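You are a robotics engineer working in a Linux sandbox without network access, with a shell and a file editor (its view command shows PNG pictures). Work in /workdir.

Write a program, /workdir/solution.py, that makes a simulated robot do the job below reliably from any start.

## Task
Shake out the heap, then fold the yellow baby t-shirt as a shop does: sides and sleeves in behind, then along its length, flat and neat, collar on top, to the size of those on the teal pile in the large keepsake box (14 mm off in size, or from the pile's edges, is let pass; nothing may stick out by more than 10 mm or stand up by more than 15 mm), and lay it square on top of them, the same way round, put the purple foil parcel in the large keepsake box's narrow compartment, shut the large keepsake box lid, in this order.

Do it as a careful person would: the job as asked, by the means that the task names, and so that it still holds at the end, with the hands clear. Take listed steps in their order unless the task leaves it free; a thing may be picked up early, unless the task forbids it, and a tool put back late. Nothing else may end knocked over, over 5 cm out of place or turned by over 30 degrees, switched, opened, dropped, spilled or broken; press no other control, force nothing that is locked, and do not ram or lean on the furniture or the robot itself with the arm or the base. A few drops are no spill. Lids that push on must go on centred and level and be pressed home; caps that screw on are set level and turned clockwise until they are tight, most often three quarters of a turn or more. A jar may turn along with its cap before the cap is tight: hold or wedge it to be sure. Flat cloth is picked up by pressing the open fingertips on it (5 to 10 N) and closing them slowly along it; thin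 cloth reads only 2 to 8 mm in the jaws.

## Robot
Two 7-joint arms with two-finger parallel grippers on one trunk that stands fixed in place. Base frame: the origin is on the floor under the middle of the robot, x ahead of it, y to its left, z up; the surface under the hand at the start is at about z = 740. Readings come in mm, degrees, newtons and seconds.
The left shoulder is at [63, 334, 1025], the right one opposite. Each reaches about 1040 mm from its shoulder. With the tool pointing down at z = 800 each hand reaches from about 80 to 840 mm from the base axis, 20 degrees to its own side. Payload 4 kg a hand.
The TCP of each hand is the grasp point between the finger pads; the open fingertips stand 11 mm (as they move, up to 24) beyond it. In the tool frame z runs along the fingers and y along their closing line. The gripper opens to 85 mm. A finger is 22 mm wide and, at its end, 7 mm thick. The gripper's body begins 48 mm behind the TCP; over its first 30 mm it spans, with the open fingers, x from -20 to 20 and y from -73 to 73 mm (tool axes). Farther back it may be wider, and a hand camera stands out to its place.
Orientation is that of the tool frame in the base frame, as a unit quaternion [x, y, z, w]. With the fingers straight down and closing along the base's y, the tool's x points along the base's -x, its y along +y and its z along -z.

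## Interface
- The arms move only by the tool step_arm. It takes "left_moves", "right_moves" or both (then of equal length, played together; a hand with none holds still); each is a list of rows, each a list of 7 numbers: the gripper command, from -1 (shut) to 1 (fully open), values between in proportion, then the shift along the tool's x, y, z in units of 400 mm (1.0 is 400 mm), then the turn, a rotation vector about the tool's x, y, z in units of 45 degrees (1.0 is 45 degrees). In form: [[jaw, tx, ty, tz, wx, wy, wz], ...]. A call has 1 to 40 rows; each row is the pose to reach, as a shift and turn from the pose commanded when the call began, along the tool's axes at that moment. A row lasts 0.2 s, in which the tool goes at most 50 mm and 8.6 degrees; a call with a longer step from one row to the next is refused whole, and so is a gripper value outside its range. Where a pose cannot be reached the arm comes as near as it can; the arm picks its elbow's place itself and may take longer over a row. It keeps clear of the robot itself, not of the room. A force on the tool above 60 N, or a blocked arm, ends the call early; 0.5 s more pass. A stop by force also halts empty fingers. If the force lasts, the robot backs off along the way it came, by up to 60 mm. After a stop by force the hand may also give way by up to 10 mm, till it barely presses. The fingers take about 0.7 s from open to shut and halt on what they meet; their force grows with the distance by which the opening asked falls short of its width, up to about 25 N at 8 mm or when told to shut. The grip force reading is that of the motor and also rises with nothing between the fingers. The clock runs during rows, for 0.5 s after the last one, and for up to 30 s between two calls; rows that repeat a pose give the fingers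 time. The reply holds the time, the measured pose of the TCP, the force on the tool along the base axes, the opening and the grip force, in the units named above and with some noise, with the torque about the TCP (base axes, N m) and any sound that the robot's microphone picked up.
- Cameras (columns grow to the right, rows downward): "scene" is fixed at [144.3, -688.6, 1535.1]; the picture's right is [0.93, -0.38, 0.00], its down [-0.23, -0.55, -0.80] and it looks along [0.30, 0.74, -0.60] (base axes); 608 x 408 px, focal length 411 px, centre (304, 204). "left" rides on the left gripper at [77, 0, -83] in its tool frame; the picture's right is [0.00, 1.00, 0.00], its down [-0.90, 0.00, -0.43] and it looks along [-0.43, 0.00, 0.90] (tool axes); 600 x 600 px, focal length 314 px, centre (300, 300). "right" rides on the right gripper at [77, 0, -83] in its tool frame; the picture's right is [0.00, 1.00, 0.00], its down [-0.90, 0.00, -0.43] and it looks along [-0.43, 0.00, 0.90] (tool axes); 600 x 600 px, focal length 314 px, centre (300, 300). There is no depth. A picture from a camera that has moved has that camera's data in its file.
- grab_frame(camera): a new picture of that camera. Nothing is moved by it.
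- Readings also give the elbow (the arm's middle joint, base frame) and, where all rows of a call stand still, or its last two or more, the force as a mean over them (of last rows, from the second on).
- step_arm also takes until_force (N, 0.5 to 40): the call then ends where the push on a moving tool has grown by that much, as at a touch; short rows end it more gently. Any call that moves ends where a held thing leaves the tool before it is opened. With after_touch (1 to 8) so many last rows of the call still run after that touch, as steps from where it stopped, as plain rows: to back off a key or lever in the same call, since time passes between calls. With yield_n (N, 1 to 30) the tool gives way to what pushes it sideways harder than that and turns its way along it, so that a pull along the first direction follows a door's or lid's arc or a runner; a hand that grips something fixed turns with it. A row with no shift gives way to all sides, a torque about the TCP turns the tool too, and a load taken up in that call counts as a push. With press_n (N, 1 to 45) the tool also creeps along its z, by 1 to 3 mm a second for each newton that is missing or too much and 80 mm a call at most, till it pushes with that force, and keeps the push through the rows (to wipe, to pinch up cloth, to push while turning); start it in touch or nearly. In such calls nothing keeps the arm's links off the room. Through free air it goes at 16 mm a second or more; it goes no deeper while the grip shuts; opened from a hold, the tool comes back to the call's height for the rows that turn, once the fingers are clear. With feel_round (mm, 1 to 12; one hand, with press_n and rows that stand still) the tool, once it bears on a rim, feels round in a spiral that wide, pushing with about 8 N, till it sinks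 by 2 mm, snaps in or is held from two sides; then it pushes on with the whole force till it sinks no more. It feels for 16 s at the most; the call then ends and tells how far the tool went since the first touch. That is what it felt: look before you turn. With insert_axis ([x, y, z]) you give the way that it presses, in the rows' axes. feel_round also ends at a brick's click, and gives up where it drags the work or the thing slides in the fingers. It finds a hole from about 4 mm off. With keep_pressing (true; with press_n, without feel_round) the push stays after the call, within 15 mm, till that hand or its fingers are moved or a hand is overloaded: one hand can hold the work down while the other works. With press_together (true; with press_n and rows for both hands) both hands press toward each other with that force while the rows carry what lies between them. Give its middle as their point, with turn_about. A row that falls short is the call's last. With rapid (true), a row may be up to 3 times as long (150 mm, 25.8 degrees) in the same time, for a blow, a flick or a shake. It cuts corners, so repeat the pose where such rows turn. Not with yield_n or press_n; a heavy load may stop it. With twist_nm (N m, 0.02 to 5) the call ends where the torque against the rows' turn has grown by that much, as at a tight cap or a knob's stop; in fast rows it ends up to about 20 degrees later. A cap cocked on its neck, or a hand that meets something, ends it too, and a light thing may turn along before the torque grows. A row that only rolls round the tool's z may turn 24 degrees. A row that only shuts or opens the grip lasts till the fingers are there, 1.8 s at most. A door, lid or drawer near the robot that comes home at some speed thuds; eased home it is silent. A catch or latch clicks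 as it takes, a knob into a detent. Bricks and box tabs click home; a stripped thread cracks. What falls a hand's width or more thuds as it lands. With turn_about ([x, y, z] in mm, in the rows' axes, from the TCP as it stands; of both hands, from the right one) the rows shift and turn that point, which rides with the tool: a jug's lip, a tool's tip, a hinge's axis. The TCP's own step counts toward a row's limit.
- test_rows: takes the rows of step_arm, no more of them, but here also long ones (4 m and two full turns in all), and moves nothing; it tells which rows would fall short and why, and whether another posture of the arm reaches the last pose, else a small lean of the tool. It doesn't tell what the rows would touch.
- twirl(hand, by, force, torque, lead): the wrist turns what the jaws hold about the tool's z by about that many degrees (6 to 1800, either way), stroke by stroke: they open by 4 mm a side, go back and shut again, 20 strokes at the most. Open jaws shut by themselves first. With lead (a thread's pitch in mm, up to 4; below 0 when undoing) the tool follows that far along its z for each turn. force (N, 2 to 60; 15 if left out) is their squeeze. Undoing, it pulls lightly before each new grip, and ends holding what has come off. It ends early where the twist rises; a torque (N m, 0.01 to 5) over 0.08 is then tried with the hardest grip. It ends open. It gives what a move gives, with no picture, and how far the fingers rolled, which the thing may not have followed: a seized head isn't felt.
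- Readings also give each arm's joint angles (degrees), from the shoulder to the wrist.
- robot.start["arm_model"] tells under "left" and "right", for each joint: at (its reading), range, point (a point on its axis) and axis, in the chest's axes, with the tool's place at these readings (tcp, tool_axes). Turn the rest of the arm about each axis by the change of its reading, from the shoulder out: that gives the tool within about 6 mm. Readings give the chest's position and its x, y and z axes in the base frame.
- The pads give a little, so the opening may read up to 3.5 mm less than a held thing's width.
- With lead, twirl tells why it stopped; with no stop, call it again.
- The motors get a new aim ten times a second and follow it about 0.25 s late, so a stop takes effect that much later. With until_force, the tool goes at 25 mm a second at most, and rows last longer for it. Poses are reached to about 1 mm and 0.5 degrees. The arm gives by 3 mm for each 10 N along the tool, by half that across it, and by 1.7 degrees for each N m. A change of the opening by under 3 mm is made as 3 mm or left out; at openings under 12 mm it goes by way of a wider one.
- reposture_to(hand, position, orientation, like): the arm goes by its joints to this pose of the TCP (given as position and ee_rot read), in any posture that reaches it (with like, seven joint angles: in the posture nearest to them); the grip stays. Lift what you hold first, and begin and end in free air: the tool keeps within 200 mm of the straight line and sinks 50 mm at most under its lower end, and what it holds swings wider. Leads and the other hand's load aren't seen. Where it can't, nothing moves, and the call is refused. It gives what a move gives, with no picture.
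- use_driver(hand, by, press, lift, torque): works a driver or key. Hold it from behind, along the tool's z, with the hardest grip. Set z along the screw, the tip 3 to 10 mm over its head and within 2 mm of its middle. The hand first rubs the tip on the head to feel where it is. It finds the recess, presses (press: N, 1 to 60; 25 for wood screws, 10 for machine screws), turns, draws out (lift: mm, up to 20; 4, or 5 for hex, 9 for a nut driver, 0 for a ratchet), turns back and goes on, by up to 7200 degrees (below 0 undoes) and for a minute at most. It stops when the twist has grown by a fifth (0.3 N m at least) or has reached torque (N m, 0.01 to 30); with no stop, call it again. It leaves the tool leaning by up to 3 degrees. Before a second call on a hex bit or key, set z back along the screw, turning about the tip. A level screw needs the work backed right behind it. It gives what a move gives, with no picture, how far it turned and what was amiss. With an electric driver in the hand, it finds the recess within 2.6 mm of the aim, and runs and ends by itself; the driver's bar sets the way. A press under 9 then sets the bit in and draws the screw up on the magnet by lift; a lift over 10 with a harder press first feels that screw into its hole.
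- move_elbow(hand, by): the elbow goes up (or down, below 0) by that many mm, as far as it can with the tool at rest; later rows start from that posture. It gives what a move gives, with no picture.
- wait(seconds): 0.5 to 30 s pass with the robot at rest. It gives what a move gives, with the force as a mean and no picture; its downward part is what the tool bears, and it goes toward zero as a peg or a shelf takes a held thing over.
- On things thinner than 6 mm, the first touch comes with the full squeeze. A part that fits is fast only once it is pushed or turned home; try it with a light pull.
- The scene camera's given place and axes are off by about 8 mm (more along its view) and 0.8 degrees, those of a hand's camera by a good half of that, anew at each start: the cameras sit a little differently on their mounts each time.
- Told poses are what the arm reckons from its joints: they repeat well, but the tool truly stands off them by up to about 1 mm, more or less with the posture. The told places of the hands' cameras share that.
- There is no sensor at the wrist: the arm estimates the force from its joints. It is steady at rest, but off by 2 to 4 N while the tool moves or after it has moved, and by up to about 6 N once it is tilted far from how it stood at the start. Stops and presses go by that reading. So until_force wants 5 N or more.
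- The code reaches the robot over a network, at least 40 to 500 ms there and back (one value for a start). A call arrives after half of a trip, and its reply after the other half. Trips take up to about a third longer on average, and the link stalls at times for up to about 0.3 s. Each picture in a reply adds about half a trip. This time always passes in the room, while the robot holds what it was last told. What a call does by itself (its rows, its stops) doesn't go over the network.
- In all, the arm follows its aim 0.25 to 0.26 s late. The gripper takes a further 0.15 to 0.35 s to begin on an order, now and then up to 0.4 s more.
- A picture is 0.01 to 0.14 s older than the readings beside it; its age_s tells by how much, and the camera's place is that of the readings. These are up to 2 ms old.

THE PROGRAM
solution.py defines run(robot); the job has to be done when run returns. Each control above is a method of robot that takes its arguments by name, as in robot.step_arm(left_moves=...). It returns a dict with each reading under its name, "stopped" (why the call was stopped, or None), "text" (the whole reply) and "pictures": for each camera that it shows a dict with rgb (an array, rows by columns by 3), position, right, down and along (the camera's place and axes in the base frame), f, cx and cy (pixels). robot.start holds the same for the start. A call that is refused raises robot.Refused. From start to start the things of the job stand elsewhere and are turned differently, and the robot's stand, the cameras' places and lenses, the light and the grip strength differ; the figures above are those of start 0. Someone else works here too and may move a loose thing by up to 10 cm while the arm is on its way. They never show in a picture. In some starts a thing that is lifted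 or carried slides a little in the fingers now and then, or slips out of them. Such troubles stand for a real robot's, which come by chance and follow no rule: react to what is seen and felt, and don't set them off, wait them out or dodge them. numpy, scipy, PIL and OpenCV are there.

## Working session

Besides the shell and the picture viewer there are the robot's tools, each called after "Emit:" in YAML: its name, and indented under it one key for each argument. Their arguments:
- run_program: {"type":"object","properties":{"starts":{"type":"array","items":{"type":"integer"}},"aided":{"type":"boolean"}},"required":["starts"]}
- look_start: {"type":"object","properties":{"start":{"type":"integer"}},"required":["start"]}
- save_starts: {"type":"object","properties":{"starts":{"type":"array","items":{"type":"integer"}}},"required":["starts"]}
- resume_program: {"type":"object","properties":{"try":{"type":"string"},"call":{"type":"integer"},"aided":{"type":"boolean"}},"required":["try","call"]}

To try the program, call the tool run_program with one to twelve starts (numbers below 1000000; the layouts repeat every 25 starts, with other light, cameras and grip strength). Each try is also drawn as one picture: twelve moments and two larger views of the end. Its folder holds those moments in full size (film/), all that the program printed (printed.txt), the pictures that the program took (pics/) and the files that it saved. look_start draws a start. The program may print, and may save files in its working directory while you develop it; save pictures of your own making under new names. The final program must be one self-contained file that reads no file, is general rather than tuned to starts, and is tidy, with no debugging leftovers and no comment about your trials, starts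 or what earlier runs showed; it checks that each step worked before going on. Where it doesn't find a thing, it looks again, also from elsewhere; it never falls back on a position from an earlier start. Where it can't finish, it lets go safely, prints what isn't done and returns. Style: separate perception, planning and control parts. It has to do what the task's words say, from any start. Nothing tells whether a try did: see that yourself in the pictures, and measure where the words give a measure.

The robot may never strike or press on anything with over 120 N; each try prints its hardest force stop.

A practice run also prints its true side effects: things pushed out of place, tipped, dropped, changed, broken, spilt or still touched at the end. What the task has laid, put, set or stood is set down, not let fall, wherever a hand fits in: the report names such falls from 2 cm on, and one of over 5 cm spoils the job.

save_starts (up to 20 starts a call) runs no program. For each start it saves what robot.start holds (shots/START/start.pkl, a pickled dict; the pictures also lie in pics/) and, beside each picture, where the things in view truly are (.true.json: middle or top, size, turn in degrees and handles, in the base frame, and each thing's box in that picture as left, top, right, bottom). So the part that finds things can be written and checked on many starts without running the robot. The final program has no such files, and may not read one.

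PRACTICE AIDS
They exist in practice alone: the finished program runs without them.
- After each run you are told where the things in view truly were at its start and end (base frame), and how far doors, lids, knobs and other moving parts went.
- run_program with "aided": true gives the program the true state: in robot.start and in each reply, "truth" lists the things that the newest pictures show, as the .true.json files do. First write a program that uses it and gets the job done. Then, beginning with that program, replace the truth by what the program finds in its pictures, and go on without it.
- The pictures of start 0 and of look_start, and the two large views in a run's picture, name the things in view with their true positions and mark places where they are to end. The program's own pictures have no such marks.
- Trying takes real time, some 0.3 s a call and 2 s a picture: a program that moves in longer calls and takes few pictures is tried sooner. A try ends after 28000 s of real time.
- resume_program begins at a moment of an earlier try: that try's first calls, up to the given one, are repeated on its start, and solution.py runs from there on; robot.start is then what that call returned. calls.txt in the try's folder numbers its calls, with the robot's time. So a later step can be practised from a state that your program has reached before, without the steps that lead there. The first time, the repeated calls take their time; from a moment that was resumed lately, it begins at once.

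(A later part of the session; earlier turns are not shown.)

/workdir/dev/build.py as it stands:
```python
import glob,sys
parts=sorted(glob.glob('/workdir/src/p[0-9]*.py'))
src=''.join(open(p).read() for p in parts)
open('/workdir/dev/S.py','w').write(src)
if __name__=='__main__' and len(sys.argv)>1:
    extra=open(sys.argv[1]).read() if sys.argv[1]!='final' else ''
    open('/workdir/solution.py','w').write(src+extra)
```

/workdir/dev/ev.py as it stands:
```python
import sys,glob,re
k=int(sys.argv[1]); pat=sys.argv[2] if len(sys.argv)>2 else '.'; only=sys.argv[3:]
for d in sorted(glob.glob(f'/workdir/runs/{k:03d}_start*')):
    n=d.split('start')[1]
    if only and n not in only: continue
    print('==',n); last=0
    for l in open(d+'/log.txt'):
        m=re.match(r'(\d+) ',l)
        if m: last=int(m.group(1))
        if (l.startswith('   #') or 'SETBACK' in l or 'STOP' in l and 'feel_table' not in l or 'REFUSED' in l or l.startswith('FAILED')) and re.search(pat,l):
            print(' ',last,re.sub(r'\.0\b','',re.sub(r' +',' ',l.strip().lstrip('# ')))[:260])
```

```bash
cd /workdir/dev; python3 ev.py 23 'SETBACK|take_shirt_back' | cut -c1-220; grep -n "put_down_cloth" ../runs/023_start4007/log.txt | head -8 | cut -c1-330;  grep -n "take_shirt_back" ../runs/023_start4007/log.txt | tail -12 | cut -c1-330; cat dry.py
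```

```text
== 4000
  144 144 [363|2094] take_shirt_back<stack_shirt step 13 r[493.2 34.9 789.4 -4.2 -0.1 0.1] F[-2.8 -3.6 2.6] w40.5 el24 q[ 45 48 9 78 -8 54 -38] g0.5 STOP stopped in row 13 (right hand): the force on the tool changed by a
  146 SETBACK None
  150 take_shirt_back done
  172 SETBACK Setback('the shirt was not found') ['stack_shirt', 'spread_shirt', 'shirt_outline', 'search']
  184 184 [431|2345] take_shirt_back<stack_shirt step 32 r[455.3 18.6 797.6 -3.8 -0.1 0.3] F[-0.4 -2.4 3.2] w40.8 el20 q[ 46 43 8 88 -8 50 -39] g0.9 STOP stopped in row 30 (right hand): the force on the tool changed by a
  186 SETBACK None
  191 take_shirt_back done
== 4001
  140 140 [361|1989] take_shirt_back<stack_shirt step 15 r[ 539.8 -176.5 791.5 -17.1 0.1 -0.4] F[-0.8 0.3 3.4] w40.4 el26 q[ 24 41 10 93 -9 47 -28] g0.6 STOP stopped in row 15 (right hand): the force on the tool changed 
  142 SETBACK None
  147 take_shirt_back done
  169 SETBACK Setback('the shirt was not found') ['stack_shirt', 'spread_shirt', 'shirt_outline', 'search']
  181 181 [436|2343] take_shirt_back<stack_shirt step 29 r[ 526.3 -171.1 793.3 -17.1 0.2 0.3] F[-1.4 1. 3.5] w40.8 el41 q[ 28 40 15 96 -14 46 -24] g0.6 STOP stopped in row 28 (right hand): the force on the tool changed b
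  183 SETBACK None
  188 take_shirt_back done
== 4004
  131 131 [356|2078] take_shirt_back<stack_shirt step 18 r[ 596.5 -231.2 793.2 8.6 0. -0.1] F[ 0.5 -0.8 3.6] w40 el44 q[ 20 46 16 83 -14 53 9] g0.2 STOP stopped in row 18 (right hand): the force on the tool changed by as
  133 SETBACK None
  141 take_shirt_back done
  166 SETBACK Setback('the hanging shirt was not caught') ['spread_shirt', 'new', 'lay_by_cuffs', 'catch_other_cuff']
  199 SETBACK Setback('the hanging shirt was not caught') ['spread_shirt', 'new', 'lay_by_cuffs', 'catch_other_cuff']
  217 SETBACK Setback('a move ended early: out of reach') ['spread_shirt', 'new', 'lay_by_cuffs', 'catch_other_cuff', 'travel', 'play']
  246 SETBACK Setback('a move ended early: out of reach') ['spread_shirt', 'new', 'lay_by_cuffs', 'catch_other_cuff', 'travel', 'play']
  271 SETBACK Setback('a move ended early: out of reach') ['spread_shirt', 'new', 'lay_by_cuffs', 'catch_other_cuff', 'travel', 'play']
  297 SETBACK Setback('a move ended early: out of reach') ['spread_shirt', 'new', 'lay_by_cuffs', 'catch_other_cuff', 'travel', 'play']
  326 SETBACK Setback('a move ended early: out of reach') ['spread_shirt', 'new', 'lay_by_cuffs', 'catch_other_cuff', 'travel', 'play']
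  352 SETBACK Setback('a move ended early: out of reach') ['spread_shirt', 'new', 'lay_by_cuffs', 'catch_other_cuff', 'travel', 'play']
  368 SETBACK Setback('the shirt could not be spread flat') ['stack_shirt', 'spread_shirt']
  383 take_shirt_back raised the shirt is not on the pile
== 4005
  156 156 [377|2039] take_shirt_back<stack_shirt step 14 r[ 460.2 -173.3 787.3 27.7 -0.1 0.3] F[ 0. -0.2 3.2] w40 el26 q[ 29 35 11 108 -11 38 17] g0.3 STOP stopped in row 14 (right hand): the force on the tool changed by
  158 SETBACK None
  163 take_shirt_back done
  185 SETBACK Setback('the shirt was not found') ['stack_shirt', 'spread_shirt', 'shirt_outline', 'search']
  197 197 [446|2350] take_shirt_back<stack_shirt step 25 r[ 459.2 -166.5 795.4 27.4 -0.1 -0.1] F[-2.5 -1.2 3.4] w40.7 el20 q[ 28 34 9 107 -7 39 12] g0 STOP stopped in row 23 (right hand): the force on the tool changed by
  199 SETBACK None
  204 take_shirt_back done
== 4007
  139 SETBACK Setback('the shoulders were not caught') ['stack_shirt', 'new', 'fold_onto_pile', 'gather_shoulders']
  149 take_shirt_back raised the shirt is not on the pile
  159 SETBACK Setback('a move ended early: out of reach') ['spread_shirt', 'new', 'lay_by_cuffs', 'catch_other_cuff', 'travel', 'play']
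  182 SETBACK Setback('a move ended early: out of reach') ['spread_shirt', 'new', 'lay_by_cuffs', 'catch_other_cuff', 'travel', 'play']
  200 SETBACK Setback('a move ended early: out of reach') ['spread_shirt', 'new', 'lay_by_cuffs', 'catch_other_cuff', 'travel', 'play']
  219 SETBACK Setback('a move ended early: out of reach') ['spread_shirt', 'new', 'lay_by_cuffs', 'catch_other_cuff', 'travel', 'play']
  238 SETBACK Setback('a move ended early: out of reach') ['spread_shirt', 'new', 'lay_by_cuffs', 'catch_other_cuff', 'travel', 'play']
  259 SETBACK Setback('a move ended early: out of reach') ['spread_shirt', 'new', 'lay_by_cuffs', 'catch_other_cuff', 'travel', 'play']
  277 SETBACK Setback('a move ended early: out of reach') ['spread_shirt', 'new', 'lay_by_cuffs', 'catch_other_cuff', 'travel', 'play']
  292 SETBACK Setback('a move ended early: out of reach') ['spread_shirt', 'new', 'lay_by_cuffs', 'hang_by', 'take_cloth', 'travel', 'play']
  295 SETBACK Setback('the shirt could not be spread flat') ['stack_shirt', 'spread_shirt']
  310 take_shirt_back raised the shirt is not on the pile
== 4008
  149 SETBACK Setback('the shoulders were not caught') ['stack_shirt', 'new', 'fold_onto_pile', 'gather_shoulders']
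  159 take_shirt_back raised the shirt is not on the pile
  184 SETBACK Setback('the hanging shirt was not caught') ['spread_shirt', 'new', 'lay_by_cuffs', 'catch_other_cuff']
== 4011
  140 140 [353|1994] take_shirt_back<stack_shirt step 14 r[ 523.8 -377.4 787.2 1. -0.1 -0.2] F[-3. -1.3 2.9] w39.9 el65 q[ 10 39 24 101 -21 44 26] g0.1 STOP stopped in row 14 (right hand): the force on the tool changed b
  142 SETBACK None
  150 take_shirt_back done
  175 SETBACK Setback('the hanging shirt was not caught') ['spread_shirt', 'new', 'lay_by_cuffs', 'catch_other_cuff']
  208 SETBACK Setback('the hanging shirt was not caught') ['spread_shirt', 'new', 'lay_by_cuffs', 'catch_other_cuff']
  244 SETBACK Setback('the hanging shirt was not caught') ['spread_shirt', 'new', 'lay_by_cuffs', 'catch_other_cuff']
  280 SETBACK Setback('the hanging shirt was not caught') ['spread_shirt', 'new', 'lay_by_cuffs', 'catch_other_cuff']
  359 SETBACK Setback('the shirt could not be spread flat') ['stack_shirt', 'spread_shirt']
  368 take_shirt_back raised the shirt is not on the pile
== 4012
  195 195 [483|2669] take_shirt_back<stack_shirt step 15 r[ 586.8 -136.3 790.3 9.6 0.5 0. ] F[ 0.2 -0.1 3.7] w40 el67 q[ 33 48 24 81 -22 55 5] g0.5 STOP stopped in row 15 (right hand): the force on the tool changed by as
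  197 SETBACK None
  203 take_shirt_back done
  225 SETBACK Setback('the shirt was not found') ['stack_shirt', 'spread_shirt', 'shirt_outline', 'search']
  237 237 [559|2945] take_shirt_back<stack_shirt step 31 r[ 588.5 -132.6 794.1 9.8 -0. 0.2] F[0.9 1.3 5.1] w40 el6 q[22 47 3 79 -3 54 -8] g0.2 STOP stopped in row 29 (right hand): the force on the tool changed by as much
  239 SETBACK None
  244 take_shirt_back done
== 4014
  200 200 [541|3037] take_shirt_back<stack_shirt step 15 r[ 353. -323.2 790.1 16. 0. -0.1] F[-1.2 0.8 5.5] w40 el87 q[ 30 26 37 134 -34 29 51] g0.6 STOP stopped in row 15 (right hand): the force on the tool changed by as
  203 SETBACK None
  209 take_shirt_back done
  234 SETBACK Setback('the shirt was not found') ['stack_shirt', 'spread_shirt', 'shirt_outline', 'search']
  249 249 [627|3312] take_shirt_back<stack_shirt step 34 r[ 320.4 -332.1 797.9 16.2 0. 0. ] F[-0.1 1.4 6.4] w40.4 el76 q[ 29 22 38 139 -31 27 51] g0.3 STOP stopped in row 31 (right hand): the force on the tool changed by
  252 SETBACK None
  259 take_shirt_back done
== 4016
  159 159 [389|2172] take_shirt_back<stack_shirt step 13 r[370.5 179.7 791. 1.9 -0.1 0.5] F[ 0.7 -0.7 2.9] w40.6 el44 q[ 67 52 17 71 -16 59 -46] g0.6 STOP stopped in row 13 (right hand): the force on the tool changed by 
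  161 SETBACK None
  165 take_shirt_back done
  191 SETBACK Setback('the shirt was not found') ['stack_shirt', 'spread_shirt', 'shirt_outline', 'search']
  203 203 [454|2395] take_shirt_back<stack_shirt step 26 r[370.6 176.7 793.3 1.4 0. -0.3] F[0.6 0. 3.6] w40.6 el21 q[ 63 51 9 70 -8 59 -52] g0.1 STOP stopped in row 25 (right hand): the force on the tool changed by as mu
  205 SETBACK None
  210 take_shirt_back done
== 4019
  147 SETBACK Setback('the shoulders were not caught') ['stack_shirt', 'new', 'fold_onto_pile', 'gather_shoulders']
  156 take_shirt_back raised the shirt is not on the pile
  181 SETBACK Setback('the hanging shirt was not caught') ['spread_shirt', 'new', 'lay_by_cuffs', 'catch_other_cuff']
  198 SETBACK Setback('the cloth slipped from the pinch') ['spread_shirt', 'new', 'lay_by_cuffs', 'hang_by', 'take_cloth']
  226 SETBACK Setback('the hanging shirt was not caught') ['spread_shirt', 'new', 'lay_by_cuffs', 'catch_other_cuff']
  257 SETBACK Setback('the hanging shirt was not caught') ['spread_shirt', 'new', 'lay_by_cuffs', 'catch_other_cuff']
  323 SETBACK Setback('the hanging shirt was not caught') ['spread_shirt', 'new', 'lay_by_cuffs', 'catch_other_cuff']
  358 SETBACK Setback('the hanging shirt was not caught') ['spread_shirt', 'new', 'lay_by_cuffs', 'catch_other_cuff']
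  363 SETBACK Setback('the shirt could not be spread flat') ['stack_shirt', 'spread_shirt']
  372 take_shirt_back raised the shirt is not on the pile
== 4023
  131 SETBACK Setback('the shoulders were not caught') ['stack_shirt', 'new', 'fold_onto_pile', 'gather_shoulders']
  140 take_shirt_back raised the shirt is not on the pile
  165 SETBACK Setback('the hanging shirt was not caught') ['spread_shirt', 'new', 'lay_by_cuffs', 'catch_other_cuff']
  211 SETBACK Setback('a move ended early: out of reach') ['spread_shirt', 'new', 'lay_by_shoulders', 'lay_by_edge', 'shake_and_lay', 'carry_cloth', 'carry', 'follow', 'play']
  249 SETBACK Setback('the hanging shirt was not caught') ['spread_shirt', 'new', 'lay_by_cuffs', 'catch_other_cuff']
  325 SETBACK Setback('the shirt could not be spread flat') ['stack_shirt', 'spread_shirt']
  334 take_shirt_back raised the shirt is not on the pile
181:140 [333|2240] put_down_cloth<_put<stack_shirt wait 0 l[620.9 256.1 764.3  90.9   7.1 -17.9] F[ 0.9 -3.8  1.2] w4.3 el132 q[-164  -52 -143   90  -60   58  -43] g38.4 r[617.4 168.3 764.1  81.4   9.6  19.2] F[-0.8  1.2  0.6] w10.1 el35 q[ 33  61 -11  60   0  40  44] g32.9 
182:141 [334|2251] let_go<put_down_cloth<_put wait 0 l[620.9 256.1 764.3  90.9   7.1 -17.9] F[ 0.9 -3.7  1.1] w4.3 el132 q[-164  -52 -143   90  -60   58  -43] g38.5 r[617.4 168.3 764.1  81.4   9.6  19.2] F[-0.8  1.2  0.6] w10.1 el35 q[ 33  61 -11  60   0  40  44] g33.3 
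183:142 [336|2270] let_go<put_down_cloth<_put step 5 l[613.2 274.2 821.3  91.    7.2 -17.9] F[ 1.1 -0.7 -0.6] w40.6 el148 q[-162  -48 -135   89  -58   66  -44] g0.1 r[606.9 148.8 819.5  81.4   9.6  19.2] F[-1.8  1.3 -0.8] w40.2 el37 q[ 32  54 -12  64   0  43  45] g0.1 
208:160 [369|2417] put_down_cloth<_put<spread_shirt wait 0 l[ 396.4  485.8 1113.7   -2.2    3.4  -19.3] F[ 0.2 -0.2  2.8] w40.6 el189 q[-175  -32  -94   76  -42  117   74] g0.1 r[ 522.8  149.6 1248.3   90.    14.1   53.2] F[-0.3  0.  -0.2] w6.2 el41 q[ 14  20 -23  68 -33  54  68] g14.7 
209:161 [370|2421] put_down_cloth<_put<spread_shirt step 1 l[ 396.4  485.8 1113.6   -2.2    3.4  -19.3] F[ 0.2 -0.2  2.7] w40.6 el189 q[-175  -32  -94   76  -42  117   74] g0.1 
210:162 [371|2425] put_down_cloth<_put<spread_shirt move 0 l[ 396.5  485.8 1113.6   -2.2    3.4  -19.3] F[ 0.2 -0.1  2.8] w40.6 el190 q[-175  -32  -94   76  -42  117   74] g0.0  !! left hand out of reach, approached as far as the arm can: row 1
211:163 [372|2438] put_down_cloth<_put<spread_shirt step 5 l[ 339.8  567.  1169.5   20.2   -0.1   -0.2] F[ 1.  -0.8  1.3] w40.6 el175 q[-170  -27  -86   69  -29  110   53] g0.0 r[ 522.9  149.7 1248.2   90.    14.1   53.2] F[-0.5 -0.2 -0.2] w6.2 el41 q[ 14  20 -23  68 -33  54  68] g13.8 
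212:164 [374|2448] put_down_cloth<_put<spread_shirt move 0 l[ 339.7  566.9 1169.6   20.2   -0.2   -0.2] F[-1.1  0.2  0.5] w40.6 el110 q[-174  -18 -107   69  -17  105   41] g0.1  !! left hand out of reach, approached as far as the arm can: row 1
186:145 [341|2279] inspect<measure_stack<take_shirt_back PIC right
188:147 [342|2282] inspect<measure_stack<take_shirt_back PIC right
190:149 [344|2284] inspect<measure_stack<take_shirt_back PIC right
192:   # take_shirt_back raised the shirt is not on the pile
386:302 [643|3832] inspect<measure_stack<take_shirt_back PIC right
390:306 [646|3836] inspect<measure_stack<take_shirt_back PIC right
394:310 [649|3840] inspect<measure_stack<take_shirt_back PIC right
396:   # take_shirt_back raised the shirt is not on the pile
"""kinematic dry run of the whole job with scripted perception"""
import build,sys,time,pickle,numpy as np,cv2,json
import S
from S import *
from kin import Kin
from geo import load
from scipy.spatial.transform import Rotation as Rot
np.set_printoptions(precision=0,suppress=True,linewidth=200)
EDGE=json.load(open('/workdir/dev/edges.json'))
class Fake:
    class Refused(Exception): pass
    def __init__(s,n):
        s.start,s.T=load(n); s.K={h:Kin(s.start,h) for h in HANDS}
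        s.q={h:np.array(s.start[h+'_joint angles']) for h in HANDS}; s.w={h:85 for h in HANDS}; s.t=0; s.n=0
        s.p={h:np.array(s.start[h+'_position']) for h in HANDS}; s.R={h:Rot.from_quat(s.start[h+'_ee_rot']) for h in HANDS}
        s.issues=[]; s.job=None; s.held=3.; s.drift=0
    def reply(s,stopped=None):
        r=dict(t=s.t,stopped=stopped,text='')
        for h in HANDS:
            r.update({h+'_position':s.p[h].tolist(),h+'_ee_rot':s.R[h].as_quat().tolist(),h+'_gripper_width':max(s.w[h],s.held),h+'_joint angles':s.q[h].tolist(),h+'_elbow':s.K[h].fk(s.q[h])[2][3].tolist(),h+'_grip_force':10.})
        return r
    def where(s):
        f=sys._getframe(); names=[]
        while f:
            if f.f_code.co_filename.endswith('S.py') and isinstance(f.f_locals.get('self'),Job): names.append(f.f_code.co_name)
            f=f.f_back
        return '<'.join(names[:3])
    def step_arm(s,left_moves=None,right_moves=None,rapid=False,until_force=None):
        M={h:m for h,m in(('left',left_moves),('right',right_moves)) if m}; p0=dict(s.p); R0=dict(s.R); bad={}; worst=[99,99]
        n=len(next(iter(M.values()))); stopped=None
        if until_force and 'take_parcel' not in s.where(): n=max(1,n-(7 if n<17 else 3)); stopped='touch'
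        for i in range(n):
            B=[]
            for h,m in M.items():
                r=np.array(m[i]); p=p0[h]+R0[h].apply(r[1:4]*400); R=R0[h]*Rot.from_rotvec(r[4:]*45,degrees=True); f=3 if rapid else 1
                if np.linalg.norm(p-s.p[h])>50*f or np.degrees((s.R[h].inv()*R).magnitude())>8.6*f: bad['long']=(h,i,np.linalg.norm(p-s.p[h]).round(),np.degrees((s.R[h].inv()*R).magnitude()).round(1))
                q,ok=s.K[h].ik(p,R.as_matrix(),s.q[h],iters=12,margin=.5); s.p[h]=p; s.R[h]=R; s.w[h]=(r[0]+1)*42.5
                # pull the elbow back up, as the planner assumes
                x=pose_of(p+TIP*R.apply([0,0,1]),R.as_matrix(),0.); arm=s.job.planner.arms[h]; e=arm.links(x,tool_axes(x))[0]
                _,_,P,A=s.K[h].fk(q); s.drift=max(s.drift,length(P[3]-e))
                if ELBOW:
                    Jm=np.vstack([np.cross(A,p-P).T/300,A.T]); null=np.linalg.svd(Jm)[2][-1]; de=np.cross(A[:3],P[3]-P[:3]).T@null[:3]
                    q=np.clip(q+np.degrees(np.clip(de@(e-P[3])/(de@de+300),-.08,.08))*null,s.K[h].lo+1,s.K[h].hi-1); q,ok=s.K[h].ik(p,R.as_matrix(),q,iters=8,margin=.5)
                s.q[h]=q
                if not ok: bad.setdefault('reach',(h,i,p.round(),q.round()))
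            for h in HANDS:
                R=s.R[h].as_matrix(); x=pose_of(s.p[h]+TIP*R[:,2],R,0.); P=s.K[h].fk(s.q[h])[2]
                B.append(s.job.planner.arms[h].spheres(x,R,P[3],P[5],s.w[h]))
                if 'shut_lid'!=s.where()[:8]: worst[0]=min(worst[0],s.job.planner.room.clearance(*B[-1]))
                trunk=(length(B[-1][0][:-2,:2])-B[-1][1][:-2]-110)[B[-1][0][:-2,2]<1150]
                if len(trunk) and trunk.min()<0: bad['trunk']=(h,trunk.min().round())
            worst[1]=min(worst[1],Planner.gap(*B)); s.t+=.2
        s.t+=1; s.n+=1
        if worst[0]<6 and not(until_force or '_parcel' in s.where()): bad['room']=round(worst[0])
        if worst[1]<5: bad['gap']=round(worst[1])
        if bad: s.issues.append((s.n,s.where(),bad))
        return s.reply(stopped)
    def reposture_to(s,hand,position,orientation,like):
        s.p[hand]=np.array(position); s.R[hand]=Rot.from_quat(orientation); s.q[hand],ok=s.K[hand].ik(s.p[hand],s.R[hand].as_matrix(),like); return s.reply()
    def move_elbow(s,hand,by): return s.reply()
    def wait(s,seconds): return s.reply()
    def grab_frame(s,camera):
        R=s.R[camera]; return dict(pictures={camera:dict(position=s.p[camera]+R.apply([77,0,-83]),right=R.apply([0,1,0]),down=R.apply([-.9,0,-.43]),along=R.apply([-.43,0,.9]),f=314,cx=300,cy=300)})
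def poly_fp(pts,printed=0):
    F=Footprint.__new__(Footprint); pts=np.array(pts); F.chart=c=Chart(Frame(pts.mean(0),0.),360,360,1.)
    m=np.zeros(c.u.shape,np.uint8); cv2.fillPoly(m,[((pts-c.frame.origin)[:,:2]+360).astype(np.int32)],1); F.mask=m>0
    F.area=F.mask.sum(); F.cut_off=False; F.print_area=printed; F.middle=c.points[F.mask].mean(0); F.rim=resample(c.place(outline(F.mask)))
    F.depths=distance_transform_edt(F.mask)-distance_transform_edt(~F.mask); return F
FULL=[(12,0),(1,45),(31,98),(85,200),(135,170),(145,128),(355,128),(355,0)]; FOLDED=[(12,0),(1,45),(20,80),(355,80),(355,0)]; HALF=[(12,0),(1,45),(20,80),(180,80),(180,0)]
CORNER=[(12,0),(1,45),(31,98),(85,200),(135,170),(145,120),(355,72),(355,0)]; FOLDED=[(12,0),(1,45),(20,76),(160,84),(355,72),(355,0)]; NEAT=[(12,0),(1,45),(20,75),(355,72),(355,0)]
def sym(l,r): return np.array(l+[(u,-v) for u,v in r[::-1]],float)
def dry(n):
    R=Fake(n); T=R.T; nar=T["large keepsake box's narrow compartment"]; a=nar['yaw']+90; box=Frame(np.array(nar['top'])+101*heading(a+90),a); box.origin[2]=740
    pc=T['purple foil parcel']; heap=np.r_[T['yellow baby t-shirt']['centre'][:2],740.]; J=R.job=Job(R); st=dict(k=0)
    S.find_table=lambda *a:(EDGE[n],1100,-1000,1100); S.locate_box=lambda *a:box; S.refine_box=lambda *a:box; S.find_pile=lambda *a:Frame(box.at(-3,32,44),box.yaw)
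    S.find_parcel=lambda *a:J.parcel or Frame(np.r_[pc['centre'][:2],740.],pc['yaw']); S.locate_shirt=lambda *a:heap if J.shirt is None else J.shirt; S.calibrate_mount=lambda *a:np.zeros(6)
    S.pile_moved=lambda *a,**k:False; S.nearest_cloth=lambda *a:130.; S.parcel_in_slot=S.lid_is_shut=lambda *a:True
    class K(Stack):
        def __init__(s,*a): s.errors=dict(shape=.5,size=5.); s.errors['standing up']=[19,14,10][min(st.setdefault('s',0),2)]; st['s']+=1; s.surface=np.array([[-55.,0,25],[0,0,25]])
        def bumps(s,*a): return [(-40,40),(60,-40),(-56,-48),(66,48)]
    S.Stack=K
    S.hanging_tips=lambda p,g:[g+[45,50,-345]]
    def fp(*a):
        k=st['k']; st['k']+=1; L=J.lane; O=Frame(L.at(55,0),L.yaw)
        if SHOULDER and k==2: return poly_fp(O.at(*sym(*[[(a,b) if a<355 else (310,b) for a,b in FULL]]*2).T))
        if SHOULDER and k==3: return poly_fp(Frame(L.at(400,0),L.yaw+180).at(*sym(FULL,FULL).T),300)
        if SHOULDER and k>3: k-=2
        if k==0: return poly_fp([heap+d for d in ([-35,-95,0],[25,-105,0],[90,-50,0],[95,70,0],[0,85,0],[-70,80,0],[-60,-20,0])])
        if k==1: return poly_fp(L.at(*sym(*[[(70,0),(70,128),(290,128),(300,180),(350,175),(300,0)]]*2).T),300)
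        return poly_fp(O.at(*[sym(FULL,FULL),sym(FULL,CORNER),sym(FULL,FOLDED),sym(CORNER,FOLDED),sym(FOLDED,FOLDED),sym(NEAT,NEAT),sym(NEAT,NEAT)][k-2].T))
    S.Footprint=fp
    op=J.put_down_cloth
    def put():
        if sys.exc_info()[1]: import traceback; print('   SETBACK',sys.exc_info()[1],[x.name for x in traceback.extract_tb(sys.exc_info()[2])]); raise Setback('x') if 0 else KeyError
        op()
    J.put_down_cloth=put
    t=time.time(); err=''
    try:
        for f in STEPS:
            R.held=38.8 if f=='stow_parcel' else 3.
            getattr(J,f)()
    except (Setback,KeyError) as e:
        import traceback; err='FAIL %s @ %s'%(e,'>'.join(x.name for x in traceback.extract_tb(sys.exc_info()[2])[1:]))
    print(n,'lane',J.lane.origin,J.lane.yaw,'boxleft %.0f'%box.at(0,138)[1],'yaw %.0f'%wrap(box.yaw),'parcel',J.lane.local(np.array(pc['centre']))[:2],'calls',R.n,'t %.0f cpu %.0f drift %.0f'%(R.t,time.time()-t,R.drift),err,flush=True)
    for i in R.issues[:5]: print('    ',*i)
    return J,R
SHOULDER=True; ELBOW=True; STEPS=['survey','stack_shirt','stow_parcel','shut_lid']
if __name__=='__main__':
    if sys.argv[1]!='all': STEPS=['survey']+sys.argv[1].split(',')
    for n in map(int,sys.argv[2:]): dry(n)
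```

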